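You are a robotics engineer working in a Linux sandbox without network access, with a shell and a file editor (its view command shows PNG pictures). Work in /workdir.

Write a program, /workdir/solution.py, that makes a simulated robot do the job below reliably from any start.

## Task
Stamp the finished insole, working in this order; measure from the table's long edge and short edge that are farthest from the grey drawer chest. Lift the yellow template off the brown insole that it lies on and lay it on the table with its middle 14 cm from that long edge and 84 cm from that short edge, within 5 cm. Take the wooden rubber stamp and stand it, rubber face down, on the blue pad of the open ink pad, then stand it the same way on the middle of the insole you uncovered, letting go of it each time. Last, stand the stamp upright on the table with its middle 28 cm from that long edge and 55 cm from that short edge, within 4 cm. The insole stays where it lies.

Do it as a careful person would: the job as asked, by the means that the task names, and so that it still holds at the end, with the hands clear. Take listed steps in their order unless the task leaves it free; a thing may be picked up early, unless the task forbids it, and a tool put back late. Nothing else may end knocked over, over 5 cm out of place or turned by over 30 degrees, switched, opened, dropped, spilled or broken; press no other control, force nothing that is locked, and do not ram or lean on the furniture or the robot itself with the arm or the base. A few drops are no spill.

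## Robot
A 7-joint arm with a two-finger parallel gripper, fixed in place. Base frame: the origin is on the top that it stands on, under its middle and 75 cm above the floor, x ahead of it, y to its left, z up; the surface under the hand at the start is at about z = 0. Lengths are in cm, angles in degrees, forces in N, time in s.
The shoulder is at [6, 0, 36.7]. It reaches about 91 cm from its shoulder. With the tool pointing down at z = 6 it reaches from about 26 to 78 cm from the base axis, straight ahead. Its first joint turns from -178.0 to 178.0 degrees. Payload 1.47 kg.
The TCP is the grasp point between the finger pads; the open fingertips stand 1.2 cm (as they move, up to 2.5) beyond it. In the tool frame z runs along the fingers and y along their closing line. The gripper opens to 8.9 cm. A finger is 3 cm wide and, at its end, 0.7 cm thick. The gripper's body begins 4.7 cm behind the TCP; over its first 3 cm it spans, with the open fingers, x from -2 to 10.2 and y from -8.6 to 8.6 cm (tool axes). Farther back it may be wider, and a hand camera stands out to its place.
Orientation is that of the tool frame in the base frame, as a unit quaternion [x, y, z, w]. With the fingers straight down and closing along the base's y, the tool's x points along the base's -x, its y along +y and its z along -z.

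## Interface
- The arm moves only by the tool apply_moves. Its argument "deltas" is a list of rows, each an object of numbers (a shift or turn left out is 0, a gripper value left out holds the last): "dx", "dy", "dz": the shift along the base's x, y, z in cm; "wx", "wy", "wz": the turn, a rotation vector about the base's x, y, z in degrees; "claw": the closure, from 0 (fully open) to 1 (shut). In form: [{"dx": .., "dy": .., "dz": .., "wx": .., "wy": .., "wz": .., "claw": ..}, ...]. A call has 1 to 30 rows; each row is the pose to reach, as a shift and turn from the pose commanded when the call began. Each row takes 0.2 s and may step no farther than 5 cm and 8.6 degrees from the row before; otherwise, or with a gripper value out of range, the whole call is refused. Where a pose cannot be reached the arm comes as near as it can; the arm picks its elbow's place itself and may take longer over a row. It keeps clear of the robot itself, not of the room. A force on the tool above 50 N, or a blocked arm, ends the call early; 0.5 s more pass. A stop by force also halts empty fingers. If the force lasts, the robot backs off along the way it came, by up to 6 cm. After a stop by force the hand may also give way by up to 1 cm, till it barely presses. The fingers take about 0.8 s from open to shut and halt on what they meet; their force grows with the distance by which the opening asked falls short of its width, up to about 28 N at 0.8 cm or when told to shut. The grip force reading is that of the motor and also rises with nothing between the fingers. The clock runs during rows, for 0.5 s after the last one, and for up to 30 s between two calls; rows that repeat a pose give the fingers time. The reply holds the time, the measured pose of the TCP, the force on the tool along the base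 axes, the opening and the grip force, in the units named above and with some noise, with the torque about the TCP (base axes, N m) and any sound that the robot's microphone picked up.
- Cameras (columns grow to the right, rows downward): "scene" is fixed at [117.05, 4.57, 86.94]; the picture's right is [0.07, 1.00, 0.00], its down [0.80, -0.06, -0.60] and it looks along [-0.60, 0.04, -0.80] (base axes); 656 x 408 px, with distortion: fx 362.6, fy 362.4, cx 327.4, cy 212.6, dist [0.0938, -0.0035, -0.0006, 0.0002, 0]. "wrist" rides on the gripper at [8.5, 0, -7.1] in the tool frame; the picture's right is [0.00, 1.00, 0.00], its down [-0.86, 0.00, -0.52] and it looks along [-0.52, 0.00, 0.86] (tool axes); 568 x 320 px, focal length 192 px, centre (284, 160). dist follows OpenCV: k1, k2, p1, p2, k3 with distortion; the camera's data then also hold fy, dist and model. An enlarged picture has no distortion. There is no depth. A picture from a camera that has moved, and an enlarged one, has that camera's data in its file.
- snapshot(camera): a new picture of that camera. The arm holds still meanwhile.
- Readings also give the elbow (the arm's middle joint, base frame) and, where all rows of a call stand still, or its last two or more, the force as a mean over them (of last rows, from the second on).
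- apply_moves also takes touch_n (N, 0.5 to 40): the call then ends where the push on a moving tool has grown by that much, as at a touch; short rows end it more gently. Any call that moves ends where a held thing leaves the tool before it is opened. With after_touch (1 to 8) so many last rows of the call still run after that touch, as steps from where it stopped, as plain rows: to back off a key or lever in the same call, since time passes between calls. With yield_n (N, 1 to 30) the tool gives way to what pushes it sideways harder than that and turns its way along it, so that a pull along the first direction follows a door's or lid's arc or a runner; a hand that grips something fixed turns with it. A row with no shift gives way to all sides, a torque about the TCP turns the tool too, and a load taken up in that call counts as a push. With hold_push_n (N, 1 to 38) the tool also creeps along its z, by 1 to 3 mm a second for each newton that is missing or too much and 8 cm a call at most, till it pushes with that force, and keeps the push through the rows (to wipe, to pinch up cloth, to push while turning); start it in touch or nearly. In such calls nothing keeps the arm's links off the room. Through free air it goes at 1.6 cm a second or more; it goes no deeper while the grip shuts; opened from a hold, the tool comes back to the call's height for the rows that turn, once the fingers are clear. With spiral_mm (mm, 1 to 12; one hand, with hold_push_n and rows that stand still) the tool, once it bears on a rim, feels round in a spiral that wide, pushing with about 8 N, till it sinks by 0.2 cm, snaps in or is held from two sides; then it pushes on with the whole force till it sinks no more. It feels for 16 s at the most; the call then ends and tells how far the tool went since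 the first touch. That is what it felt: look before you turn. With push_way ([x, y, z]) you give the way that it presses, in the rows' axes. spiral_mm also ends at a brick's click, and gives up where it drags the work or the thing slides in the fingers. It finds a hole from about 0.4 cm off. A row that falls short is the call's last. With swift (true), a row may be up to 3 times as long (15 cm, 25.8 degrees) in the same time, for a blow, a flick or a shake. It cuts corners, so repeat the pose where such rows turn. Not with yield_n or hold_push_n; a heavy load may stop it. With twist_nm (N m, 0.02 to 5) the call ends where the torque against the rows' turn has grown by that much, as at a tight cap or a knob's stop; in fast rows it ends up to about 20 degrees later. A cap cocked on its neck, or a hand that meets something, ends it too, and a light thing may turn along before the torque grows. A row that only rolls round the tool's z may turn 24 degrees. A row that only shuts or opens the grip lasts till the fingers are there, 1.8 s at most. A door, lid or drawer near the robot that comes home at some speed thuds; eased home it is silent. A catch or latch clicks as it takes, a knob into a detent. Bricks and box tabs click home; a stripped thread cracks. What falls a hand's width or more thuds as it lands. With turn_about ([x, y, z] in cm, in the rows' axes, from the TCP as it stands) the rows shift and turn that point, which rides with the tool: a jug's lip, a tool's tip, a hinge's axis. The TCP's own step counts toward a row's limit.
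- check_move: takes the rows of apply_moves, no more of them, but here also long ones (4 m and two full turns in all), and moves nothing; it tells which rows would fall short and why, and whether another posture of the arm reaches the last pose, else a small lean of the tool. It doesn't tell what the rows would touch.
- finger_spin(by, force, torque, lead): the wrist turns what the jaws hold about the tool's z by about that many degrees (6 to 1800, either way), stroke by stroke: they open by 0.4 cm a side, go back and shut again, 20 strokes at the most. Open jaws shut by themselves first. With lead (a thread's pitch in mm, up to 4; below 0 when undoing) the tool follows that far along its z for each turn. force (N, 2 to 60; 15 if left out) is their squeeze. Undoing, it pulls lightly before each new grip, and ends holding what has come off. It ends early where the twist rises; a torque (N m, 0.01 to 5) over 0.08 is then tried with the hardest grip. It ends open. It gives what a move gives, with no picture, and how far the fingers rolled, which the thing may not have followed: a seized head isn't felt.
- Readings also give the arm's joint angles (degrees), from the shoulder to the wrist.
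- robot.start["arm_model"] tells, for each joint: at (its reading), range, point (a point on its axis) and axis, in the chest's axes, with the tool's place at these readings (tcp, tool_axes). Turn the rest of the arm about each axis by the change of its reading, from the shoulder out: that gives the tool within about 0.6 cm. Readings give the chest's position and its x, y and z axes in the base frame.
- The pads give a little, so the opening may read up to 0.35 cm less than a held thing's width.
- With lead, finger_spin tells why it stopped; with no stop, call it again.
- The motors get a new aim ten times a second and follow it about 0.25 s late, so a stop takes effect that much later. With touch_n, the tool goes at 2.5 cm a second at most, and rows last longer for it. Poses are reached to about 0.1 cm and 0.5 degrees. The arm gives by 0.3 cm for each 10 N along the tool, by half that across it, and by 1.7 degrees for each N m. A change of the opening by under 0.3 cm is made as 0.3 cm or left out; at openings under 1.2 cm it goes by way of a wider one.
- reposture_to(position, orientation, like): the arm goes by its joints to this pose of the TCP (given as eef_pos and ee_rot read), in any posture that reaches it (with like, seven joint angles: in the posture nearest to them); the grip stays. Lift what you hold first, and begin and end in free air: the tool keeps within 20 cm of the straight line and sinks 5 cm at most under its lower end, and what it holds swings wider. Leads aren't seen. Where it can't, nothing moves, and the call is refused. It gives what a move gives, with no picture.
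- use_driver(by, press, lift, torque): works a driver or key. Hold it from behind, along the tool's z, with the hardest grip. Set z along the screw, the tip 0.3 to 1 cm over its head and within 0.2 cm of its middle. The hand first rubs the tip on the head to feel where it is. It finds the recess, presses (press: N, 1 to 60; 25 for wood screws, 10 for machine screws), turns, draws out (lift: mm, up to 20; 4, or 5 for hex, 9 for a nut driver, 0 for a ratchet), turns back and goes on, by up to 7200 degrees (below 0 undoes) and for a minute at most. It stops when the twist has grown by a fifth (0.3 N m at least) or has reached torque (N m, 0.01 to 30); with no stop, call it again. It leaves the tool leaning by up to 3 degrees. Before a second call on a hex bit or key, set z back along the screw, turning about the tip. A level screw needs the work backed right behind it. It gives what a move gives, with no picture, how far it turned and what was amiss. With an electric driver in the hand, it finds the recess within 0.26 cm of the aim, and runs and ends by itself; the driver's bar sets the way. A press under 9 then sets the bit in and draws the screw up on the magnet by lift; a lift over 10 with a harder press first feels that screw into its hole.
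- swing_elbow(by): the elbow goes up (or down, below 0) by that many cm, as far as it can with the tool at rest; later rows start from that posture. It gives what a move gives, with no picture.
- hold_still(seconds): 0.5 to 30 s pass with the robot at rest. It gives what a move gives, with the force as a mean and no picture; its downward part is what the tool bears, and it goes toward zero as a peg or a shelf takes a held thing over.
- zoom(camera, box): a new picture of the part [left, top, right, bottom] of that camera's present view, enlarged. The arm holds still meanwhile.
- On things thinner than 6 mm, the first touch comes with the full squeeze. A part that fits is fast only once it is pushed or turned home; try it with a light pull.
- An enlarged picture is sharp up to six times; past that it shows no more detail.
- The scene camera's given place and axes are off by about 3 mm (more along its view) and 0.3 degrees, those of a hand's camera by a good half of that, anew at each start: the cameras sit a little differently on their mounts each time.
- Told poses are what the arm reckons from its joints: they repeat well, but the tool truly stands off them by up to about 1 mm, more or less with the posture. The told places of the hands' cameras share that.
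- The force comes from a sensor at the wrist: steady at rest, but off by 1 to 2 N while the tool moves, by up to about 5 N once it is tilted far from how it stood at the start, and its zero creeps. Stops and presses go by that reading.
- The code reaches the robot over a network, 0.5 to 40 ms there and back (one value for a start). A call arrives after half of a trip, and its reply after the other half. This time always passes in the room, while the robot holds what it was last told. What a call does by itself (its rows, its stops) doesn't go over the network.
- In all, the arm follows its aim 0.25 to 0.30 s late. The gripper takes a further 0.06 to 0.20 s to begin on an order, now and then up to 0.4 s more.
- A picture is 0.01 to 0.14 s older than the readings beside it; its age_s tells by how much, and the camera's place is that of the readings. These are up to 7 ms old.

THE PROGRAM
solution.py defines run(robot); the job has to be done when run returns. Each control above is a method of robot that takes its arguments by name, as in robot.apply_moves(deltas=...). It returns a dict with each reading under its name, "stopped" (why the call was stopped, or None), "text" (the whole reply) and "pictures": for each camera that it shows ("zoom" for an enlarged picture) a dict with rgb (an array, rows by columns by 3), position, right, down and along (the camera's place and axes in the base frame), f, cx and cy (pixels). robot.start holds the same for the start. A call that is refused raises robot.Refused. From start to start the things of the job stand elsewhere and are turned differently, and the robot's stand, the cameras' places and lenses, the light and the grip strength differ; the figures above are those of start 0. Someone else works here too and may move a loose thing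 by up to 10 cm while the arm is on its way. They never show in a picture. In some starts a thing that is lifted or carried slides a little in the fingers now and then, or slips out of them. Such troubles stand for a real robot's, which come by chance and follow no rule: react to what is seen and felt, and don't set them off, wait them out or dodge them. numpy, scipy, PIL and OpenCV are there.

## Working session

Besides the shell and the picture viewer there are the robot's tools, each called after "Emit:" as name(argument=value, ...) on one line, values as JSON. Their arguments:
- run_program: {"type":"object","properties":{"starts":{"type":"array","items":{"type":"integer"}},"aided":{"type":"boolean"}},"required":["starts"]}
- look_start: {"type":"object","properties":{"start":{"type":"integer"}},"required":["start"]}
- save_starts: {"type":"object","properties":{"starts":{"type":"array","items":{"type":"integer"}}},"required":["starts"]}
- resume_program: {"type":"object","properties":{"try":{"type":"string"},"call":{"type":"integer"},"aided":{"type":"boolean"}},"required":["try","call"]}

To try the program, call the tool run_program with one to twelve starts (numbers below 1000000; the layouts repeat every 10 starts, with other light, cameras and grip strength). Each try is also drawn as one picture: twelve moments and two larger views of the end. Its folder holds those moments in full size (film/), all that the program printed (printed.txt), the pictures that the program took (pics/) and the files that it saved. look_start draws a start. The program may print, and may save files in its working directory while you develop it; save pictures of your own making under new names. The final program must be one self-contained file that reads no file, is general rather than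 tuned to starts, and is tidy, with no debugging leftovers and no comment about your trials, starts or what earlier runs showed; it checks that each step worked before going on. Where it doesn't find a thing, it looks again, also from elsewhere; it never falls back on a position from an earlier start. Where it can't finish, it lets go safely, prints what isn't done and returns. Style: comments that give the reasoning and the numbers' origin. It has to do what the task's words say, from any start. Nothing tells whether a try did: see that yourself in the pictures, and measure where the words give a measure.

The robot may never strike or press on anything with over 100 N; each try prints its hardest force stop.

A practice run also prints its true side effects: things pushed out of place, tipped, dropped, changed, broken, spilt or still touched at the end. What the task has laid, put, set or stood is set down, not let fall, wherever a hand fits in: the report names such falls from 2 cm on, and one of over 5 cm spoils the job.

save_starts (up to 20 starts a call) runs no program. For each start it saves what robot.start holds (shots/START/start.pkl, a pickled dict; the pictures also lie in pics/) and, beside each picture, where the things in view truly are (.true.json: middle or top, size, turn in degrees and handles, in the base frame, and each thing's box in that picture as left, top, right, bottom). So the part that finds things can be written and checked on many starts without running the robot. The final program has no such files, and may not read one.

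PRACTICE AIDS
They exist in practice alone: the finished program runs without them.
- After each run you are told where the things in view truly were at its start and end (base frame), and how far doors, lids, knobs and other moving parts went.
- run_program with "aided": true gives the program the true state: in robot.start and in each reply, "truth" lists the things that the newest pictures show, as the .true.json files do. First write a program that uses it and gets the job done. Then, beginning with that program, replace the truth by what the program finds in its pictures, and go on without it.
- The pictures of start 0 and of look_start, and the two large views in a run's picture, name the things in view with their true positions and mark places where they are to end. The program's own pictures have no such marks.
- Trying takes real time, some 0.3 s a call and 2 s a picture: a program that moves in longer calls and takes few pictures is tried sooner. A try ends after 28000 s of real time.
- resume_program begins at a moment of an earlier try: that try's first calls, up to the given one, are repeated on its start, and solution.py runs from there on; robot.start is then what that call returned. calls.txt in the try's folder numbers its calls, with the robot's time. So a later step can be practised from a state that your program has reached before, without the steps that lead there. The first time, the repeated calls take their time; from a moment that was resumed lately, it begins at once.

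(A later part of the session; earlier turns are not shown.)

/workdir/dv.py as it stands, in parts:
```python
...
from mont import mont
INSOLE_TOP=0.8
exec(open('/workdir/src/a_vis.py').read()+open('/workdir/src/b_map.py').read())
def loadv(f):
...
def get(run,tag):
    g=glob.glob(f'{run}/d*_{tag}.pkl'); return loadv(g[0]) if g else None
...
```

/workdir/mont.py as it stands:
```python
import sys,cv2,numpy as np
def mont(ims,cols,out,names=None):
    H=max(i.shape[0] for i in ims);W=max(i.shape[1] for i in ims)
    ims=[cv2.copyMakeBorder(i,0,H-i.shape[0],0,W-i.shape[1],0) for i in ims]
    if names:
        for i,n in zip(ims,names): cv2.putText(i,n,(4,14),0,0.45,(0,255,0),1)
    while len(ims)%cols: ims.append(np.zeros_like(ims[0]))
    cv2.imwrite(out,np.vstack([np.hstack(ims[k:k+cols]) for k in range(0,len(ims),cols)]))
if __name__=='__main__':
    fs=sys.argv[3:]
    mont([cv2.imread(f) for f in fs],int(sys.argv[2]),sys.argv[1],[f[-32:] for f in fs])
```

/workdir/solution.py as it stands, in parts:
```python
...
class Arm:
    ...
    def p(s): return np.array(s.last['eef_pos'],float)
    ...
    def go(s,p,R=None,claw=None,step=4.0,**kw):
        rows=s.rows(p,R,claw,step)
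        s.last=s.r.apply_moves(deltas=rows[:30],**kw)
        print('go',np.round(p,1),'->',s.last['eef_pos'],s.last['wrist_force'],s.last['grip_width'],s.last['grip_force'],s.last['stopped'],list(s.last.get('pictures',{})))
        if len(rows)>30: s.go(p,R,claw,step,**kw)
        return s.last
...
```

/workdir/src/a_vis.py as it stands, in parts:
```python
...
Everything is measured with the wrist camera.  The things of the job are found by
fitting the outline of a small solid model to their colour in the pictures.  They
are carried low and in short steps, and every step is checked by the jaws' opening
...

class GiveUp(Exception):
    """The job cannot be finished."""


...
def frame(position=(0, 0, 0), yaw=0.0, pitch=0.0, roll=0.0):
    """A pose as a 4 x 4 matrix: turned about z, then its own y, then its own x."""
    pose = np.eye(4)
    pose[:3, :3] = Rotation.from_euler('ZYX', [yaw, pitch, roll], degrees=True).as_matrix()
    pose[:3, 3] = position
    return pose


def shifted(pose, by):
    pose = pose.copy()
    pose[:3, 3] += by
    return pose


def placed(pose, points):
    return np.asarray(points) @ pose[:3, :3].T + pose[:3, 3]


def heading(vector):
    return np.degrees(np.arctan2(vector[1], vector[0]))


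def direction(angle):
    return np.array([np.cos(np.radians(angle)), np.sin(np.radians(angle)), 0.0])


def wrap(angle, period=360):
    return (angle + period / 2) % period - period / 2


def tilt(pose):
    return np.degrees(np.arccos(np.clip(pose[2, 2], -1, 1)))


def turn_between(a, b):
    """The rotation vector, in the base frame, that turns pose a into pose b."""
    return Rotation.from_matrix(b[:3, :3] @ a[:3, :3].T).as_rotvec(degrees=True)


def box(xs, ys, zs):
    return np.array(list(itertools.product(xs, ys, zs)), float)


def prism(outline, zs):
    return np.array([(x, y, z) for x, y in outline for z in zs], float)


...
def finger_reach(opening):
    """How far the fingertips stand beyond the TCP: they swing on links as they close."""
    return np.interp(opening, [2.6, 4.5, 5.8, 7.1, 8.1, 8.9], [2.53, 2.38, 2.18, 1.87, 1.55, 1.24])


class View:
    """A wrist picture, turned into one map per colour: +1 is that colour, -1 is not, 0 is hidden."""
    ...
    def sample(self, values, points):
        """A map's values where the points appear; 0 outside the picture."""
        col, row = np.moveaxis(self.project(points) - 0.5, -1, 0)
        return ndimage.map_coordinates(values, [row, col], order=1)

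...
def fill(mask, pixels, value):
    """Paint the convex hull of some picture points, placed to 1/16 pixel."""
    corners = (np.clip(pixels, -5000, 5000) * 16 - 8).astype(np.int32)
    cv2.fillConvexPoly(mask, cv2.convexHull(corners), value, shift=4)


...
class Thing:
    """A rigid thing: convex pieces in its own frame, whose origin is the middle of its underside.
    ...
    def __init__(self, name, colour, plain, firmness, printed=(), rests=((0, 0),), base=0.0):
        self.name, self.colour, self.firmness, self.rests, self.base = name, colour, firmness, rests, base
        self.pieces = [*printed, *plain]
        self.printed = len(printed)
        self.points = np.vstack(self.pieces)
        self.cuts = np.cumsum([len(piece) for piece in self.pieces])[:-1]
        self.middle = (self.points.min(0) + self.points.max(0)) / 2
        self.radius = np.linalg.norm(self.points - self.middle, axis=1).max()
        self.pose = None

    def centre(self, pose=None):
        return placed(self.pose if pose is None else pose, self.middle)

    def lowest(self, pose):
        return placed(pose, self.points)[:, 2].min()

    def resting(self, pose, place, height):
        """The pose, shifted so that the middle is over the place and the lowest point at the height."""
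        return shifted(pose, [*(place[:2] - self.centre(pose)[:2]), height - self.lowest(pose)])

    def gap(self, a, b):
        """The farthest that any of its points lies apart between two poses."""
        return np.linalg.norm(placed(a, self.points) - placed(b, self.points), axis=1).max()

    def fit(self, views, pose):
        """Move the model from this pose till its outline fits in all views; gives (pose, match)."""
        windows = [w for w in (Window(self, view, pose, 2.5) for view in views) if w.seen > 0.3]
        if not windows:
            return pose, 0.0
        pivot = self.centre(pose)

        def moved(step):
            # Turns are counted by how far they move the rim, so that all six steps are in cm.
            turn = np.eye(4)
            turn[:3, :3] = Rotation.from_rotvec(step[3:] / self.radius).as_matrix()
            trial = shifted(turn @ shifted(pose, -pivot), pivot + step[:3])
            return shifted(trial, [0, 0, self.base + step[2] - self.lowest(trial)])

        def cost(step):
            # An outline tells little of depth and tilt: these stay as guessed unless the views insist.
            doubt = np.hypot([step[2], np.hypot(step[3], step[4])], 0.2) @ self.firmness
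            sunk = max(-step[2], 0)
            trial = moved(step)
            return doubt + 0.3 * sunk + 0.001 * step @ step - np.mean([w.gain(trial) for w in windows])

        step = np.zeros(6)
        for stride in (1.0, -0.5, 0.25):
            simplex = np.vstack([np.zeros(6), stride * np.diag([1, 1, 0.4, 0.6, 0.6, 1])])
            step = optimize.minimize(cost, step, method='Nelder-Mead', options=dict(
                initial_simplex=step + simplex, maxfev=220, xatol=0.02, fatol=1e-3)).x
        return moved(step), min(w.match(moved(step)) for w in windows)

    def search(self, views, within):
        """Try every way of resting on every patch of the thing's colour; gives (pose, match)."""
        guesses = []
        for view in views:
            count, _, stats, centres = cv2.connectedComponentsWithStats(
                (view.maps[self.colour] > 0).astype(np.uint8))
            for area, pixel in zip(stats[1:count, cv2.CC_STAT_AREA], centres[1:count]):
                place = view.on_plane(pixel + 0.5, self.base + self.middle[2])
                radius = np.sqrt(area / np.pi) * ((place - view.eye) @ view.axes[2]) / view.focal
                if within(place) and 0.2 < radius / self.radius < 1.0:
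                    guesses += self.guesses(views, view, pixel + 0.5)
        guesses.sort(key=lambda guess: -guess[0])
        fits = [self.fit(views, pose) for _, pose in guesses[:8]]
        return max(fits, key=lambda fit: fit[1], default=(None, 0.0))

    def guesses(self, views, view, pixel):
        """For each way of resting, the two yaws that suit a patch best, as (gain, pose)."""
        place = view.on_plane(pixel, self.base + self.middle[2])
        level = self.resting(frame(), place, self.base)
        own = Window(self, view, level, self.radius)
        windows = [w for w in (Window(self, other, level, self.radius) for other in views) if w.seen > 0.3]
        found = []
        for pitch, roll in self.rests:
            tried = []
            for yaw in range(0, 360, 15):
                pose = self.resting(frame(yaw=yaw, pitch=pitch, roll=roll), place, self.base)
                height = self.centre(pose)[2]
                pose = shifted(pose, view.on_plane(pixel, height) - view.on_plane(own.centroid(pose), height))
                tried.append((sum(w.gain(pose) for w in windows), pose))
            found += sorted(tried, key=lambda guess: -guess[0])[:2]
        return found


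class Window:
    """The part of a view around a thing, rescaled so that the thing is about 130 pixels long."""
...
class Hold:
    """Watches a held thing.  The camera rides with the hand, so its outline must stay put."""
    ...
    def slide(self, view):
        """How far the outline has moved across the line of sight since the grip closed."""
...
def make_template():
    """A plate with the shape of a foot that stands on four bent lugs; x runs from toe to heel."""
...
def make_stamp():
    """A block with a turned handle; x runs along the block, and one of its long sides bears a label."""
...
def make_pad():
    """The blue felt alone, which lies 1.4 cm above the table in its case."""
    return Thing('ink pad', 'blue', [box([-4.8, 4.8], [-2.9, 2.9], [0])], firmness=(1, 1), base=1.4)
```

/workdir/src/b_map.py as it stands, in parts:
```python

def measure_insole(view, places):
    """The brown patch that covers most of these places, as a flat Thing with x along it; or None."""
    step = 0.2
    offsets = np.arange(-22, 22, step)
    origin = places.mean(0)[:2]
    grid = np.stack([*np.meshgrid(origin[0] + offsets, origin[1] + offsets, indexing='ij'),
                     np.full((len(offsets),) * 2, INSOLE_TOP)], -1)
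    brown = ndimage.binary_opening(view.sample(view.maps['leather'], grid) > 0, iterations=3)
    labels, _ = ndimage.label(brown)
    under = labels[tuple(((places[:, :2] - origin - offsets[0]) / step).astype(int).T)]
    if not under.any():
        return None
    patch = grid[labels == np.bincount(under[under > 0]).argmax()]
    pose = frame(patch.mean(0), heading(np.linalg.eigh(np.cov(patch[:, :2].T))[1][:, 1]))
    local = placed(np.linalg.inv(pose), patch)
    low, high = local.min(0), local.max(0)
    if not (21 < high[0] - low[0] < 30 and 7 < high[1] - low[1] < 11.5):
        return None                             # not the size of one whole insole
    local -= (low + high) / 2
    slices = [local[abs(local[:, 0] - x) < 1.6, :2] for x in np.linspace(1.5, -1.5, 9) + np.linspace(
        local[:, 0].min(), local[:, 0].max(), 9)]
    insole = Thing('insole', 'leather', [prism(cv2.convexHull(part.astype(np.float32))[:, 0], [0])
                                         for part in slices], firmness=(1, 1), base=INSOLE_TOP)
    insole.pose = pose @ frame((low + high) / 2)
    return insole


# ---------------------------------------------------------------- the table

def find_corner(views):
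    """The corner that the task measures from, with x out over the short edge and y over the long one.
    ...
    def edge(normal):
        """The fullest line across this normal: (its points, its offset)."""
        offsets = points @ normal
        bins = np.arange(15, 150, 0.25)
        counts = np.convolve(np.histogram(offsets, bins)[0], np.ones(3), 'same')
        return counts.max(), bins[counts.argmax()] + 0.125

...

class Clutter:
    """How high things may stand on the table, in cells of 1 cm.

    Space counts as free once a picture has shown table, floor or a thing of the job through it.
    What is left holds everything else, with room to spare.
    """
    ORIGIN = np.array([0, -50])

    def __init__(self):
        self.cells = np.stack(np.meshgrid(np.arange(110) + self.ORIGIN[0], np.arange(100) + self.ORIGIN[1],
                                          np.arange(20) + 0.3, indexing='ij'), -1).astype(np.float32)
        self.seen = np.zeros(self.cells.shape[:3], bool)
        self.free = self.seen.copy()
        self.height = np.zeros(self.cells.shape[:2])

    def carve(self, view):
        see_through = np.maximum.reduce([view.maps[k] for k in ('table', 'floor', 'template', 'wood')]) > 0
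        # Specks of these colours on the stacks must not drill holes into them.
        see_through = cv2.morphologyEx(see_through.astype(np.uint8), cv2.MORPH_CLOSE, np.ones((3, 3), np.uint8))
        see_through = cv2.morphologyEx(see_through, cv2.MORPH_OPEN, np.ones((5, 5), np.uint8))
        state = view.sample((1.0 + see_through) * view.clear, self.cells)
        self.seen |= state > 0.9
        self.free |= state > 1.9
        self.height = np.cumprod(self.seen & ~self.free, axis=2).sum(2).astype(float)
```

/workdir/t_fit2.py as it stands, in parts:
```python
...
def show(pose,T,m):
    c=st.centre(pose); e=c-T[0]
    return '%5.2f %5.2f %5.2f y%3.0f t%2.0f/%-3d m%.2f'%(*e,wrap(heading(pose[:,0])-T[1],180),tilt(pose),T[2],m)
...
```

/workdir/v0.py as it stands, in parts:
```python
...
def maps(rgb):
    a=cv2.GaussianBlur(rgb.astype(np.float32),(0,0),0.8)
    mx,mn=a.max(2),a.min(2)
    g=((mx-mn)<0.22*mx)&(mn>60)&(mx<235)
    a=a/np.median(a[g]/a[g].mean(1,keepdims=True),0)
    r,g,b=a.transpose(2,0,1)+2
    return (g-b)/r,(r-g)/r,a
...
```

```bash
cd /workdir; python3 - <<'E'
s=open('src/a_vis.py').read()
s=s.replace('''class GiveUp(Exception):''','''# The task's two places, as distances from the (short, long) edge.
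TEMPLATE_PLACE = (84, 14)
STAMP_PLACE = (55, 28)

SHOULDER = np.array([6, 0, 36.7])
INSOLE_TOP = 0.8        # the insole's thickness at its middle
CARRY_HEIGHT = 2.5      # of a load's underside: just over the pad's 1.6 cm rim, so a slip is a short fall
TRAVEL_HEIGHT = 21      # of the empty TCP: well over the stacks of insoles, the tallest things in reach
TRIES = 8               # grips per step of the job


class GiveUp(Exception):''')
a=s.index("    def fit(self"); b=s.index("        pivot = self.centre(pose)")
s=s[:a]+'''    def windows(self, views, pose, margin=2.5):
        """The views that show a fair part of the thing at this pose."""
        return [w for w in (Window(self, view, pose, margin) for view in views) if w.seen > 0.3]

    def match(self, views, pose):
        """From 0 to 1.  Of several views two must agree; in the others it may be behind something."""
        matches = sorted((w.match(pose) for w in self.windows(views, pose)), reverse=True)
        return (matches + [0.0, 0.0])[min(len(views), 2) - 1]

    def fit(self, views, pose):
        """Move the model from this pose till its outline fits in all views; gives (pose, match)."""
        windows = self.windows(views, pose)
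        if not windows:
            return pose, 0.0
'''+s[b:]
s=s.replace("return moved(step), min(w.match(moved(step)) for w in windows)","return moved(step), self.match(views, moved(step))")
s=s.replace("windows = [w for w in (Window(self, other, level, self.radius) for other in views) if w.seen > 0.3]","windows = self.windows(views, level, self.radius)")
s=s.replace("self.rests, self.base = name, colour, firmness, rests, base\n","self.rests = name, colour, firmness, rests\n        self.base = self.usual_base = base\n")
s=s.replace('''        guesses = []
        for view in views:''','''        self.base, guesses = self.usual_base, []
        for view in views:''')
open('src/a_vis.py','w').write(s)

s=open('src/b_map.py').read()
a=s.index("def measure_insole"); b=s.index("# ---------------------------------------------------------------- the table")
s=s[:a]+'''def measure_insole(view, near):
    """The whole, single insole nearest to a place, as a flat Thing with x along it; or None."""
    offsets = np.arange(-28, 28, 0.2)
    grid = np.stack(np.broadcast_arrays(near[0] + offsets[:, None], near[1] + offsets, INSOLE_TOP), -1)
    labels, count = ndimage.label(
        ndimage.binary_opening(view.sample(view.maps['leather'], grid) > 0, iterations=3))
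    cut_off = labels[ndimage.binary_dilation(view.sample(view.clear, grid) < 0.5, iterations=3)]
    patches = [grid[labels == k] for k in range(1, count + 1) if k not in cut_off]
    for patch in sorted(patches, key=lambda patch: np.linalg.norm(patch.mean(0) - near)):
        pose = frame(patch.mean(0), heading(np.linalg.eigh(np.cov(patch[:, :2].T))[1][:, 1]))
        local = placed(np.linalg.inv(pose), patch)
        pose = pose @ frame((local.min(0) + local.max(0)) / 2)
        local = placed(np.linalg.inv(pose), patch)[:, :2].astype(np.float32)
        length, width = np.ptp(local, axis=0)
        # An insole is about 25 by 9 cm, and one that lay under the template is close to that place.
        if 22 < length < 29 and 7.5 < width < 11 and np.linalg.norm(pose[:3, 3] - near) < 17:
            slices = [local[abs(local[:, 0] - x) < length / 16] for x in np.arange(-4, 5) * length / 9]
            insole = Thing('insole', 'leather', [prism(cv2.convexHull(part)[:, 0], [0]) for part in slices],
                           firmness=(1, 1), base=INSOLE_TOP)
            insole.pose = pose
            return insole
    return None


'''+s[b:]
a=s.index("class Clutter")
s=s[:a]+'''class Clutter:
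    """Where other things may stand on the table, in cells of 1 cm.

    Space counts as free once a picture has shown table, floor or a thing of the job through it.
    What is left after views from several sides holds everything else, with room to spare.
    """

    def __init__(self):
        self.cells = np.moveaxis(np.mgrid[0:110, -50:50, 0.3:19], 0, -1).astype(np.float32)
        self.looks = np.zeros(self.cells.shape[:3], int)
        self.free = np.zeros(self.cells.shape[:3], bool)
        self.height = np.zeros(self.cells.shape[:2])

    def carve(self, view):
        through = np.maximum.reduce([view.maps[k] for k in ('table', 'floor', 'template', 'wood')]) > 0
        # Closing mends the seams between these colours; opening drops their specks on the stacks.
        through = cv2.morphologyEx(through.astype(np.uint8), cv2.MORPH_CLOSE, np.ones((3, 3), np.uint8))
        through = cv2.morphologyEx(through, cv2.MORPH_OPEN, np.ones((5, 5), np.uint8))
        state = view.sample((1.0 + through) * view.clear, self.cells)
        self.looks += state > 0.9
        self.free |= state > 1.9
        self.update()

    def exempt(self, thing):
        """Take out a thing that is known to be flat."""
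        self.free[ndimage.binary_dilation(self.footprint(thing), iterations=2)] = True
        self.update()

    def update(self):
        solid = (self.looks >= 2) & ~self.free
        self.height = (solid * (self.cells[..., 2] + 0.7)).max(2)
        self.close, self.near = (ndimage.maximum_filter(self.height, size) for size in (3, 9))

    def index(self, points):
        cells = np.rint(points[..., :2] - self.cells[0, 0, 0, :2]).astype(int)
        return tuple(np.moveaxis(np.clip(cells, 0, np.array(self.height.shape) - 1), -1, 0))

    def footprint(self, thing):
        mask = np.zeros(self.height.shape, np.uint8)
        for piece in thing.pieces:
            fill(mask, np.transpose(self.index(placed(thing.pose, piece)))[:, ::-1] + 0.5, 1)
        return mask > 0

    def risk(self, points):
        """A cost for having these points where they are: high within 1 cm of a thing, low within 4 cm."""
        at, z = self.index(points), points[:, 2]
        close, near = (np.clip(top + (top > 0) - z, 0, 3).sum() for top in (self.close[at], self.near[at]))
        return 0.5 * close + 0.1 * near + 20 * np.clip(-z, 0, 1).sum()
'''
open('src/b_map.py','w').write(s)
E
cat > src/c_job.py <<'E'


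# ---------------------------------------------------------------- the arm

def tool(position, yaw, lean=0.0):
    """A hand pose with level jaws.  The camera looks toward `yaw`; `lean` tips the fingers that way."""
    return frame(position, yaw, 180 - lean)


def wrist_turn(pose):
    """The hand's yaw against the arm's own direction: 180 is the middle of the last joint's range."""
    return (heading(pose[:, 1]) - 90 - heading(pose[:3, 3] - SHOULDER)) % 360


def hand_yaw(pose):
    """The hand's yaw, counted so that turning from one to another never meets the wrist's stop."""
    return heading(pose[:3, 3] - SHOULDER) + wrist_turn(pose)


def between(a, b, pace, turn):
    """Hand poses on the way from a to b, at most `pace` cm and `turn` degrees apart; b is the last."""
    yaw_a, yaw_b = hand_yaw(a), hand_yaw(b)
    rest = frame(yaw=-yaw_a) @ a
    lean = turn_between(rest, frame(yaw=-yaw_b) @ b)
    shift = b[:3, 3] - a[:3, 3]
    count = int(max(np.linalg.norm(shift) / pace, (abs(yaw_b - yaw_a) + np.linalg.norm(lean)) / turn)) + 1
    poses = []
    for share in np.arange(1, count + 1) / count:
        pose = frame(a[:3, 3] + share * shift, yaw_a + share * (yaw_b - yaw_a))
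        pose[:3, :3] = pose[:3, :3] @ Rotation.from_rotvec(share * lean, degrees=True).as_matrix() @ rest[:3, :3]
        poses.append(pose)
    return poses


def strain(pose):
    """A cost for hand poses near the end of the arm's reach or of its last joint's range."""
    # From the arm's model: joint 6 is 24.7 cm behind the TCP and 7.6 cm off the tool's axis,
    # and upper arm and forearm stretch to 65 cm.
    wrist = placed(pose, [0, 0, -24.7]) - SHOULDER
    along = wrist @ pose[:3, 2]
    stretch = np.hypot(along, np.linalg.norm(wrist - along * pose[:3, 2]) - 7.6)
    return (2 * max(stretch - 62, 0) + 0.2 * max(abs(wrist_turn(pose) - 180) - 140, 0)
            + 0.02 * (180 - tilt(pose)))


def hand_points(opening):
    """Points on the outside of the hand, in the tool frame: fingertips, knuckles, camera, wrist."""
    half = opening / 2
    return np.vstack([box([-1.5, 1.5], [-half - 0.7, half + 0.7], [finger_reach(opening)]),
                      box([-2, 2], [-half - 4.2, half + 4.2], [-4.7]),
                      box([5, 10.2], [-3, 0, 3], [-4.7]),
                      box([-5, 0, 5], [-5, 0, 5], [-12, -20])])


def backed(pose, by):
    return shifted(pose, -by * pose[:3, 2])


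class Hand:
    """The robot's controls in terms of poses."""

    def __init__(self, robot):
        self.robot = robot
        self.read(robot.start)

    def read(self, reply):
        self.pose = frame(reply['eef_pos'])
        self.pose[:3, :3] = Rotation.from_quat(reply['ee_rot']).as_matrix()
        self.opening = reply['grip_width']
        return reply

    def rows(self, poses):
        return [dict(zip(('dx', 'dy', 'dz', 'wx', 'wy', 'wz'),
                         map(float, [*(pose - self.pose)[:3, 3], *turn_between(self.pose, pose)])))
                for pose in poses]

    def way(self, goals, pace, turn):
        return [pose for a, b in zip([self.pose, *goals], goals) for pose in between(a, b, pace, turn)]

    def move(self, *goals, pace=4.0, turn=7.0, **options):
        """Go through these poses by `pace` cm a row; tells whether the hand got to the last."""
        poses = self.way(goals, pace, turn)
        for first in range(0, len(poses), 20):      # 20 rows turn by less than half a turn
            part = poses[first:first + 20]
            reply = self.read(self.robot.apply_moves(deltas=self.rows(part), **options))
            if (reply['stopped'] or np.linalg.norm((part[-1] - self.pose)[:3, 3]) > 0.7
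                    or np.linalg.norm(turn_between(self.pose, part[-1])) > 4):
                return False
        return True

    def overhead(self, goal):
        """The way to a pose over the top of everything."""
        return [shifted(pose, [0, 0, max(TRAVEL_HEIGHT - pose[2, 3], 0)]) for pose in (self.pose, goal)] + [goal]

    def travel(self, goal):
        return self.move(*self.overhead(goal))

    def can_reach(self, goals):
        poses = self.way(goals, 100, 60)
        return len(poses) <= 30 and 'fall short' not in self.robot.check_move(deltas=self.rows(poses))['text']

    def jaws(self, opening):
        """Open to this width; 0 shuts them with full force."""
        self.read(self.robot.apply_moves(deltas=[{'claw': float(np.clip(1 - opening / 8.9, 0, 1))}]))

    def home(self):
        """Rise, and take a plain posture: elbow up, wrist in the middle of its range."""
        self.move(shifted(self.pose, [0, 0, max(34 - self.pose[2, 3], 0)]))
        goal = tool([45, 10, 38], 100)
        try:
            self.read(self.robot.reposture_to(
                position=goal[:3, 3].tolist(), orientation=Rotation.from_matrix(goal[:3, :3]).as_quat().tolist(),
                like=[13, -12, 0, 122, 0, 68, 93]))
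        except self.robot.Refused:
            self.move(goal)

    def look(self):
        return View(self.robot.snapshot(camera='wrist')['pictures']['wrist'], self.pose, self.opening)


# ---------------------------------------------------------------- grips

def template_grips(pose):
    """(cost, hand pose) for gripping the template from outside by the two lugs at its heel.

    The plate is too thin to hold by its edges.  The hand takes on the template's tilt, so that one
    finger reaches down to the low lug while the other clears the insole.  The fingertips end 0.2 cm
    over the lugs' feet.  With the camera over the plate, a slide is easier to see.
    """
    place = [5.85, 0.25, 0.2 + finger_reach(6.8)]
    return [(0, pose @ tool(place, 0)), (5, pose @ tool(place, 180))]


def stamp_grips(pose):
    """(cost, hand pose) for gripping the stamp by its knob, which is round: any yaw will do."""
    knob = placed(pose, [0, 0, 6.55])
    if tilt(pose) < 15:
        # Deep in the jaws, so that the knob is still between them if it slides down to the table.
        return [(0, backed(tool(knob, yaw, lean), -0.4))
                for yaw in range(0, 360, 20) for lean in (0, -15, -30, -45)]
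    grips = []
    for yaw, lean in itertools.product(heading(pose[:, 2]) + np.array([0, 180]), range(-65, 41, 15)):
        hand = tool(knob, yaw, lean)
        if hand[:3, 2] @ pose[:3, 2] < 0.1:         # not leaning over the block
            # A fallen stamp's knob is taken with the low corners of the fingertips, which then
            # stay 0.2 cm off the table.
            grips.append((0, hand @ frame([-0.6 * np.sign(lean), 0, -1.8])))
    return grips


# ---------------------------------------------------------------- the job

class Job:
    # (TCP, yaw, lean): from above, with both edges in view; then slanted, for the heights of things.
    SURVEY = [([60, 8, 45], 100, -15), ([48, -4, 34], 160, -25), ([70, 18, 27], 265, 10), ([38, 18, 27], 290, 10)]
    SWEEP = [(50 * direction(angle) + [0, 0, 42], angle + 180, -25) for angle in (45, 15, -15, -45)]

    def __init__(self, robot):
        self.hand = Hand(robot)
        self.clutter = Clutter()
        self.template, self.stamp, self.pad = make_template(), make_stamp(), make_pad()
        self.insole = self.corner = self.uncovered = self.template_goal = None
        self.holding = False
        # Per thing: its grips, the jaws' opening on the way in, and the width that they should find.
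        self.handling = {self.template: (template_grips, 8.9, 6.9), self.stamp: (stamp_grips, 6.2, 2.55)}

    # ---- looking

    def views_from(self, stations):
        views = []
        for position, yaw, lean in stations:
            self.hand.travel(tool(position, yaw, lean))
            views.append(self.hand.look())
            self.clutter.carve(views[-1])
        return views

    def views_of(self, place, yaw, height=TRAVEL_HEIGHT):
        """Two pictures from either side of a place.  At this lean the camera is 6.4 cm behind the TCP."""
        spots = [place[:2] + (6.4 * direction(yaw) + side * direction(yaw + 90))[:2] for side in (-11, 11)]
        spots = [spot * min(1, 78 / np.linalg.norm(spot)) for spot in spots]     # the arm's reach
        spots.sort(key=lambda spot: np.linalg.norm(spot - self.hand.pose[:2, 3]))
        return self.views_from(([*spot, height], yaw, -15) for spot in spots)

    def on_table(self, points):
        return (placed(np.linalg.inv(self.corner), points)[..., :2] < 0).all(-1)

    def in_reach(self, place):
        return self.on_table(place) and 20 < np.linalg.norm(place[:2]) < 97

    def place(self, distances):
        return placed(self.corner, [-distances[0], -distances[1], 0])

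    def survey(self):
        self.hand.jaws(8.9)
        self.hand.home()
        views = self.views_from(self.SURVEY)
        self.corner = find_corner(views)
        if self.corner is None:
            views += self.views_from(self.SWEEP)
            self.corner = find_corner(views)
        if self.corner is None:
            raise GiveUp("the table's edges were not found")
        for thing in (self.template, self.stamp, self.pad):
            thing.pose, match = thing.search(views, self.in_reach)
            if match < 0.6:
                self.seek(thing)
        self.uncovered = self.template.centre()
        self.template_goal = self.clear_place_for_template()

    def seek(self, thing):
        """Look over the whole table for a thing that is not where it was thought to be."""
        for stations in (self.SWEEP, self.SURVEY):
            pose, match = thing.search(self.views_from(stations), self.in_reach)
            if match > 0.55:
                thing.pose = pose
                return
        raise GiveUp(f'the {thing.name} was not found')

    def update(self, thing, views):
        """Fit a thing where it was, else wherever else these views show it; tells whether they do."""
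        pose, match = thing.fit(views, thing.pose)
        if match < 0.8:
            last = thing.centre()
            pose, match = max((pose, match), thing.search(views, lambda place: np.linalg.norm(place - last) < 20),
                              key=lambda fit: fit[1])
        if match > 0.6:
            thing.pose = pose
        return match > 0.6

    def find(self, thing):
        """Measure a thing closely, wherever it is by now; gives the views."""
        for _ in range(4):
            aim = thing.centre()
            yaw = heading(aim - SHOULDER) + 180
            if thing is self.template:              # from both of its sides, which shows its roll
                yaw += wrap(heading(thing.pose[:, 0]) - yaw, 180)
            views = self.views_of(aim, yaw)
            if not self.update(thing, views):
                self.seek(thing)
            elif np.linalg.norm(thing.centre() - aim) < 6:
                return views
        raise GiveUp(f'the {thing.name} could not be measured')

    def find_insole(self):
        yaw = heading(self.uncovered - SHOULDER) + 180
        for stations in ([(self.uncovered + 6.4 * direction(yaw) + [0, 0, 28], yaw, -15)], self.SWEEP, self.SURVEY):
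            for view in self.views_from(stations):
                self.insole = measure_insole(view, self.uncovered)
                if self.insole:
                    self.clutter.exempt(self.insole)
                    return
        raise GiveUp('the uncovered insole was not found')

    # ---- planning

    def room(self, thing):
        """For each cell, how far it is from the table's edge and from everything but this thing."""
        taken = (self.clutter.height > 0) | ~self.on_table(self.clutter.cells[:, :, 0])
        for other in (self.template, self.stamp, self.insole):
            if other and other is not thing:
                taken |= self.clutter.footprint(other)
        # The pad's open lid lies along one of its long sides.
        local = placed(np.linalg.inv(self.pad.pose), self.clutter.cells[:, :, 0])
        taken |= (abs(local[..., :2]) < [5.5, 10.8]).all(-1)
        return ndimage.distance_transform_edt(~taken)

    def clear_place_for_template(self):
        """The task leaves its yaw free: turn it, and shift it by a little, to lie clear of everything."""
        room, yaw = self.room(self.template), heading(self.template.pose[:, 0])
        options = []
        for turn, dx, dy in itertools.product(range(-90, 91, 5), (-1, 0, 1), (-1, 0, 1)):
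            pose = frame(self.place(TEMPLATE_PLACE) + [dx, dy, 0], yaw + turn)
            crowding = np.maximum(3 - room[self.clutter.index(placed(pose, self.template.points))], 0)
            options.append((0.1 * (crowding ** 2).sum() + 0.02 * abs(turn) + 0.3 * np.hypot(dx, dy), pose))
        return min(options, key=lambda option: option[0])[1]

    def righting_goals(self):
        """Poses for a fallen stamp on the roomiest bare table nearby."""
        cells, pose = self.clutter.cells[:, :, 0], self.stamp.pose
        merit = (np.minimum(self.room(self.stamp), 8) - 0.15 * np.linalg.norm(cells - self.stamp.centre(), axis=2)
                 - 0.3 * np.maximum(abs(np.linalg.norm(cells, axis=2) - 58) - 12, 0))
        spot = cells[np.unravel_index(merit.argmax(), merit.shape)]
        # One that lay on its end is turned by a quarter turn only; from there it rocks onto its face.
        fallen = heading(pose[:, 2])
        righted = frame(pitch=-min(tilt(pose), 95)) @ frame(yaw=-fallen) @ pose
        return [self.stamp.resting(frame(yaw=yaw) @ righted, spot, 0) for yaw in range(0, 360, 20)]

    def route(self, thing, start, held, goal):
        """(cost, hand poses) for a load: up, then level in 4 cm steps, bowing out round what is in the way."""
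        def lifted(pose):
            return shifted(pose, [0, 0, CARRY_HEIGHT - thing.lowest(pose @ held)])

        end = goal @ np.linalg.inv(held)
        straight = [lifted(pose) for pose in (start, *between(start, end, 4.0, 25))]
        points = np.vstack([hand_points(self.handling[thing][2]), placed(held, thing.points[::4])])
        sideways = direction(heading((end - start)[:3, 3]) + 90)
        options = []
        for bow in (0, -3, 3, -6, 6, -9, 9):
            poses = [shifted(pose, bow * np.sin(angle) * sideways)
                     for pose, angle in zip(straight, np.linspace(0, np.pi, len(straight)))]
            costs = [self.clutter.risk(placed(pose, points)) + strain(pose) for pose in poses]
            options.append((max(costs) + np.mean(costs) + 0.1 * abs(bow), poses))
        return min(options, key=lambda option: option[0])

    def plan(self, thing, goals):
        """The grip and the goal that keep the hand farthest from trouble, as far as the arm can do them."""
        grips, opening, _ = self.handling[thing]
        points = hand_points(opening)

        def unease(pose):
            return strain(pose) + sum(self.clutter.risk(placed(at, points)) for at in (pose, backed(pose, 6)))

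        pairs = []
        for cost, grip in grips(thing.pose):
            held = np.linalg.inv(grip) @ thing.pose
            cost += unease(grip) + 0.002 * abs(wrist_turn(grip) - 180)
            for goal in goals:
                end = goal @ np.linalg.inv(held)
                pairs.append((cost + unease(end) + 0.004 * abs(hand_yaw(end) - hand_yaw(grip)), grip, held, goal))
        plans = []
        for cost, grip, held, goal in sorted(pairs, key=lambda pair: pair[0])[:25]:
            more, poses = self.route(thing, grip, held, goal)
            plans.append((cost + more, grip, goal, [grip, *poses, goal @ np.linalg.inv(held)]))
        for _, grip, goal, poses in sorted(plans, key=lambda plan: plan[0]):
            if self.hand.can_reach(self.hand.overhead(backed(grip, 6)) + poses):
                return grip, goal
        return None, None

    # ---- handling

    def take(self, thing, grip, views):
        """Close in on a thing and grip it; tells whether the jaws hold it as meant."""
        _, opening, width = self.handling[thing]
        self.hand.jaws(opening)
        if not self.hand.travel(backed(grip, 6)):
            return False
        # A last look: someone may have moved it since.
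        view = self.hand.look()
        if thing.match([view], thing.pose) < 0.55:
            return False
        pose, _ = thing.fit([*views, view], thing.pose)
        grip = shifted(grip, thing.centre(pose) - thing.centre())
        thing.pose = shifted(thing.pose, thing.centre(pose) - thing.centre())
        self.hand.move(backed(grip, 5.5), grip, pace=0.5, touch_n=4)
        if np.linalg.norm((grip - self.hand.pose)[:3, 3]) > 0.6:
            return False
        self.hand.jaws(0)
        # The jaws have centred it between them.
        off_centre = (thing.pose - self.hand.pose)[:3, 3] @ self.hand.pose[:3, 1] - (thing.pose - grip)[:3, 3] @ grip[:3, 1]
        thing.pose = shifted(thing.pose, -off_centre * self.hand.pose[:3, 1])
        self.holding = abs(self.hand.opening - width) < 0.45
        return self.holding

    def carry(self, thing, goal, target):
        """Carry the held thing to the goal, or as far as is safe, and lower it till it touches."""
        hand = self.hand
        held, width = np.linalg.inv(hand.pose) @ thing.pose, hand.opening
        hold, room = Hold(thing, hand.look(), hand.pose), self.room(thing)
        start, slid = thing.centre(), False
        _, poses = self.route(thing, hand.pose, held, goal)
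        while poses:
            arrived = hand.move(poses.pop(0), pace=1.2, turn=5)
            thing.pose = hand.pose @ held
            if hand.opening < width - 1.5:
                print(f'The {thing.name} slipped out of the fingers.')
                self.holding = False
                return
            if not arrived:
                break
            view = hand.look()
            if not slid and (hold.slide(view) > 0.45 or abs(hand.opening - width) > 0.3):
                print(f'The {thing.name} slid in the fingers.')
                slid = True
                # It may hang as low as the table now; over other things it must go on higher.
                poses = [shifted(pose, [0, 0, 2]) for pose in (hand.pose, *poses)]
            at_start = np.linalg.norm((thing.centre() - start)[:2]) < 1
            if slid and (at_start or room[self.clutter.index(placed(thing.pose, thing.points))].min() > 1):
                break                               # a good place to set it down and grip it anew
            if target and not slid and self.has_moved(target, view):
                print(f'The {target.name} was moved.')
                goal = frame(target.centre(), heading(goal[:, 0])
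                             + wrap(heading(target.pose[:, 0]) - heading(goal[:, 0]), 180))
                _, poses = self.route(thing, hand.pose, held, goal)
        self.lower(thing.lowest(thing.pose))
        thing.pose = hand.pose @ held
        thing.base = goal[2, 3] if target and not poses else 0.0

    def has_moved(self, target, view):
        """Whether this view shows the target well, and somewhere else; if so, its pose is renewed."""
        last = target.pose
        if target.windows([view], last) and target.match([view], last) < 0.6:
            self.update(target, [view])
        return target.pose is not last

    def lower(self, height):
        """Go down slowly till the load touches, at most to a little under the table's top."""
        self.hand.move(shifted(self.hand.pose, [0, 0, -height - 0.6]), pace=0.3, touch_n=3)

    def let_go(self, opening):
        self.hand.jaws(opening)
        self.holding = False
        self.hand.move(backed(self.hand.pose, 6), pace=2)

    def bring(self, thing, goals, target=None):
        """Put a thing at one of the goals, which are given in the target's frame if there is one.

        Each round begins with a close look, so the step ends only when the thing is seen standing
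        there by itself, and a slip, a miss or someone else's doing just makes for another round.
        """
        for tries_left in range(TRIES, -1, -1):
            views = self.find(thing)
            if target and np.linalg.norm(thing.centre() - target.centre()) < 15 and not self.update(target, views):
                self.find(target)
                views = self.find(thing)
            options = [target.pose @ goal for goal in goals] if target else goals
            # No point of it more than 1.7 cm off: the stamp's face is then within the pad's felt.
            if min(thing.gap(thing.pose, goal) for goal in options) < 1.7:
                return
            if not tries_left:
                break
            fallen = thing is self.stamp and tilt(thing.pose) >= 15
            grip, goal = self.plan(thing, self.righting_goals() if fallen else options)
            if grip is None:
                self.hand.home()
                continue
            if self.take(thing, grip, views):
                self.carry(thing, goal, None if fallen else target)
            self.let_go(self.handling[thing][1])
        raise GiveUp(f'the {thing.name} could not be put in its place')

    # ---- the steps of the task

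    def lay_template(self):
        self.bring(self.template, [self.template_goal])

    def stand_stamp_on(self, target):
        """Lengthwise, so that the whole face bears on it."""
        self.bring(self.stamp, [frame(yaw=0), frame(yaw=180)], target)

    def stand_stamp_away(self):
        self.bring(self.stamp, [frame(self.place(STAMP_PLACE), yaw) for yaw in range(0, 360, 20)])

    def stop_safely(self):
        if self.holding:
            self.lower(CARRY_HEIGHT + 2)
            self.let_go(8.9)
        self.hand.travel(self.hand.overhead(self.hand.pose)[0])


def run(robot):
    job = Job(robot)
    steps = [
        ('find the table and the things', job.survey),
        ('lay the template aside', job.lay_template),
        ('find the uncovered insole', job.find_insole),
        ('stand the stamp on the ink pad', lambda: job.stand_stamp_on(job.pad)),
        ('stand the stamp on the insole', lambda: job.stand_stamp_on(job.insole)),
        ('stand the stamp on the table', job.stand_stamp_away),
        ('see that the template still lies in its place', job.lay_template),
    ]
    try:
        while steps:
            steps[0][1]()
            steps.pop(0)
        print('The insole is stamped, and the template and the stamp are in their places.')
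    except (GiveUp, robot.Refused) as reason:
        print(f'Stopped: {reason}.  Not done:', '; '.join(name for name, _ in steps))
        job.stop_safely()
E
cat > src/dev.py <<'E'


# ======== dev harness
import pickle as _pk, builtins as _b, traceback as _tb
_LOG=open('log.txt','w',buffering=1)
def L(*a): _b.print(*a,file=_LOG)
def print(*a): L('!!',*a); _b.print(*a)
class Proxy:
    def __init__(s,r):
        s._r=r; s.start=r.start; s.Refused=r.Refused; s.T={}; s.n=0; s.c=0; s.last=r.start; s.note(r.start)
    def note(s,r):
        for t in r.get('truth',[]):
            n=t['name']+('_top' if 'top' in t else '')
            if n in('right marking template','rubber stamp','ink pad_top','right insole'):
                c=np.array(t.get('centre',t.get('top')))
                if n not in s.T or np.linalg.norm(c-s.T[n][0])>0.15 or abs(wrap(t['yaw']-s.T[n][1]))>2 or t.get('tilt')!=s.T[n][2]: L('      *',n[-8:],c,t['yaw'],t.get('tilt'))
                s.T[n]=(c,t['yaw'],t.get('tilt'))
    def __getattr__(s,k):
        def f(**kw):
            s.c+=1; r=getattr(s._r,k)(**kw)
            if 'eef_pos' in r:
                s.last=r; H=frame(r['eef_pos']); H[:3,:3]=Rotation.from_quat(r['ee_rot']).as_matrix()
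                L('  #%d'%s.c,k[:5],r['t'],r['eef_pos'],'y%.0f l%.0f'%(hand_yaw(H),180-tilt(H)),'F',r['wrist_force'],'w',r['grip_width'],r['grip_force'],'j',np.round(r['joint angles']).astype(int).tolist(),(r['stopped'] or '')[:90],[x for x in r if 'out of reach' in x or 'sound' in x])
            if k=='check_move': L('  #%d'%s.c,'check',r['text'][:150].replace('\n',' '))
            s.note(r)
            if k=='snapshot':
                _pk.dump(dict(pic=r['pictures']['wrist'],T=dict(s.T),p=s.last['eef_pos'],q=s.last['ee_rot'],w=s.last['grip_width']),open(f'd{s.n:03d}_pic.pkl','wb')); L('  #%d'%s.c,'pic',s.n); s.n+=1
            return r
        return f
def _ps(th,p):
    return 'None' if p is None else '%s ypr%s tilt %.0f'%(th.centre(p).round(2),Rotation.from_matrix(p[:3,:3]).as_euler('ZYX',degrees=True).round(),tilt(p))
def _hs(p): return 'None' if p is None else '%s y%.0f l%.0f'%(p[:3,3].round(1),hand_yaw(p),180-tilt(p))
def _wrap(cls,name,show):
    old=getattr(cls,name)
    def new(self,*a,**k):
        r=old(self,*a,**k); m=show(self,a,r)
        if m: L(name.upper(),m)
        return r
    setattr(cls,name,new)
_wrap(Thing,'search',lambda s,a,r:(s.name,_ps(s,r[0]),round(float(r[1]),2)))
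_wrap(Job,'update',lambda s,a,r:(a[0].name,_ps(a[0],a[0].pose),round(float(a[0].match(a[1],a[0].pose)),2)))
_wrap(Job,'plan',lambda s,a,r:(_hs(r[0]),_ps(a[0],r[1])))
_wrap(Job,'take',lambda s,a,r:(bool(r),_ps(a[0],a[0].pose)))
_wrap(Job,'survey',lambda s,a,r:(s.corner[:2,3].round(2),_ps(s.template,s.template_goal)))
_wrap(Job,'find_insole',lambda s,a,r:_ps(s.insole,s.insole.pose))
_wrap(Job,'bring',lambda s,a,r:('done',a[0].name,round(min(a[0].gap(a[0].pose,(a[2].pose@g if len(a)>2 else g)) for g in a[1]),2)))
_wrap(Hold,'slide',lambda s,a,r:'%.2f'%r)
_run=run
def run(robot):
    try: _run(Proxy(robot))
    except Exception: L(_tb.format_exc()); raise
E
cat > mk.sh <<'E'
cd /workdir; cat src/a_vis.py src/b_map.py src/c_job.py > clean.py; cat clean.py "$@" > solution.py; python3 -c "compile(open('solution.py').read(),'s','exec')"
E
sed -i "s#^INSOLE_TOP=0.8##; s#exec(open('/workdir/src/a_vis.py').read()+open('/workdir/src/b_map.py').read())#exec(''.join(open('/workdir/src/'+f).read() for f in('a_vis.py','b_map.py','c_job.py')))#" dv.py
sh mk.sh src/dev.py; wc -l clean.py
```

```text
950 clean.py
```

Emit:
run_program(starts=[20], aided=true)

```text
start 20: the program ran to its end; ended at 228 s after 182 calls; force stops 0; side effects: none; picture: runs/010_start20/film.png
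truly, at the start (base frame, cm): right marking template middle [42.5, 23.8, 1.0], turned -72.0 degrees; table front strip top [20.0, 21.5, 0.0], turned -180.0 degrees; rubber stamp middle [70.4, 17.8, 3.9], turned -56.0 degrees; ink pad top [56.6, -5.4, 1.4], turned 82.0 degrees; right insole middle [48.1, 19.0, 0.6], turned -90.0 degrees; table marking spot top [73.0, 10.0, 0.0], turned -180.0 degrees; ink pad middle [53.0, -4.9, 0.8], turned 82.0 degrees; paper slip middle [64.0, -7.5, 0.1], its own corners [[66.5, -3.8, 0.0], [61.5, -3.8, 0.0], [61.5, -11.2, 0.0], [66.5, -11.2, 0.0]], 100% lying open; marked left insole middle [29.7, -3.9, 6.8], turned 87.0 degrees; marked left insole middle [29.4, -4.5, 7.4], turned 86.0 degrees; marked left insole middle [30.4, -3.2, 5.5], turned 91.0 degrees; wedge insole middle [75.3, -10.9, 9.2], turned 167.0 degrees; wedge insole middle [72.8, -16.6, 13.6], turned 157.0 degrees; marked left insole middle [29.9, -4.5, 6.2], turned 87.0 degrees; wedge insole middle [73.4, -15.8, 12.9], turned 158.0 degrees; wedge insole middle [75.0, -12.4, 9.9], turned 165.0 degrees
truly, at the end (base frame, cm): right marking template middle [31.2, 21.7, 0.5], turned -60.0 degrees; table front strip top [20.0, 21.5, 0.0], turned -180.0 degrees; rubber stamp middle [59.8, 6.6, 3.9], turned -58.0 degrees; ink pad top [56.6, -5.4, 1.4], turned 82.0 degrees; right insole middle [48.1, 19.0, 0.6], turned -90.0 degrees; table marking spot top [73.0, 10.0, 0.0], turned -180.0 degrees; marked left insole middle [29.4, -4.5, 7.4], turned 86.0 degrees; marked left insole middle [29.7, -3.9, 6.8], turned 87.0 degrees; marked left insole middle [30.4, -3.2, 5.5], turned 91.0 degrees; marked left insole middle [29.9, -4.5, 6.2], turned 87.0 degrees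; marked left insole middle [30.7, -4.6, 4.9], turned 90.0 degrees; marked left insole middle [30.9, -4.1, 4.3], turned 91.0 degrees; marked left insole middle [31.3, -5.0, 3.7], turned 93.0 degrees; marked left insole middle [32.4, -3.4, 1.8], turned 92.0 degrees; marked left insole middle [31.9, -5.5, 3.1], turned 93.0 degrees; marked left insole middle [31.7, -4.9, 2.5], turned 91.0 degrees
The stamp slid in the fingers.
The stamp slid in the fingers.
The insole is stamped, and the template and the stamp are in their places.
```

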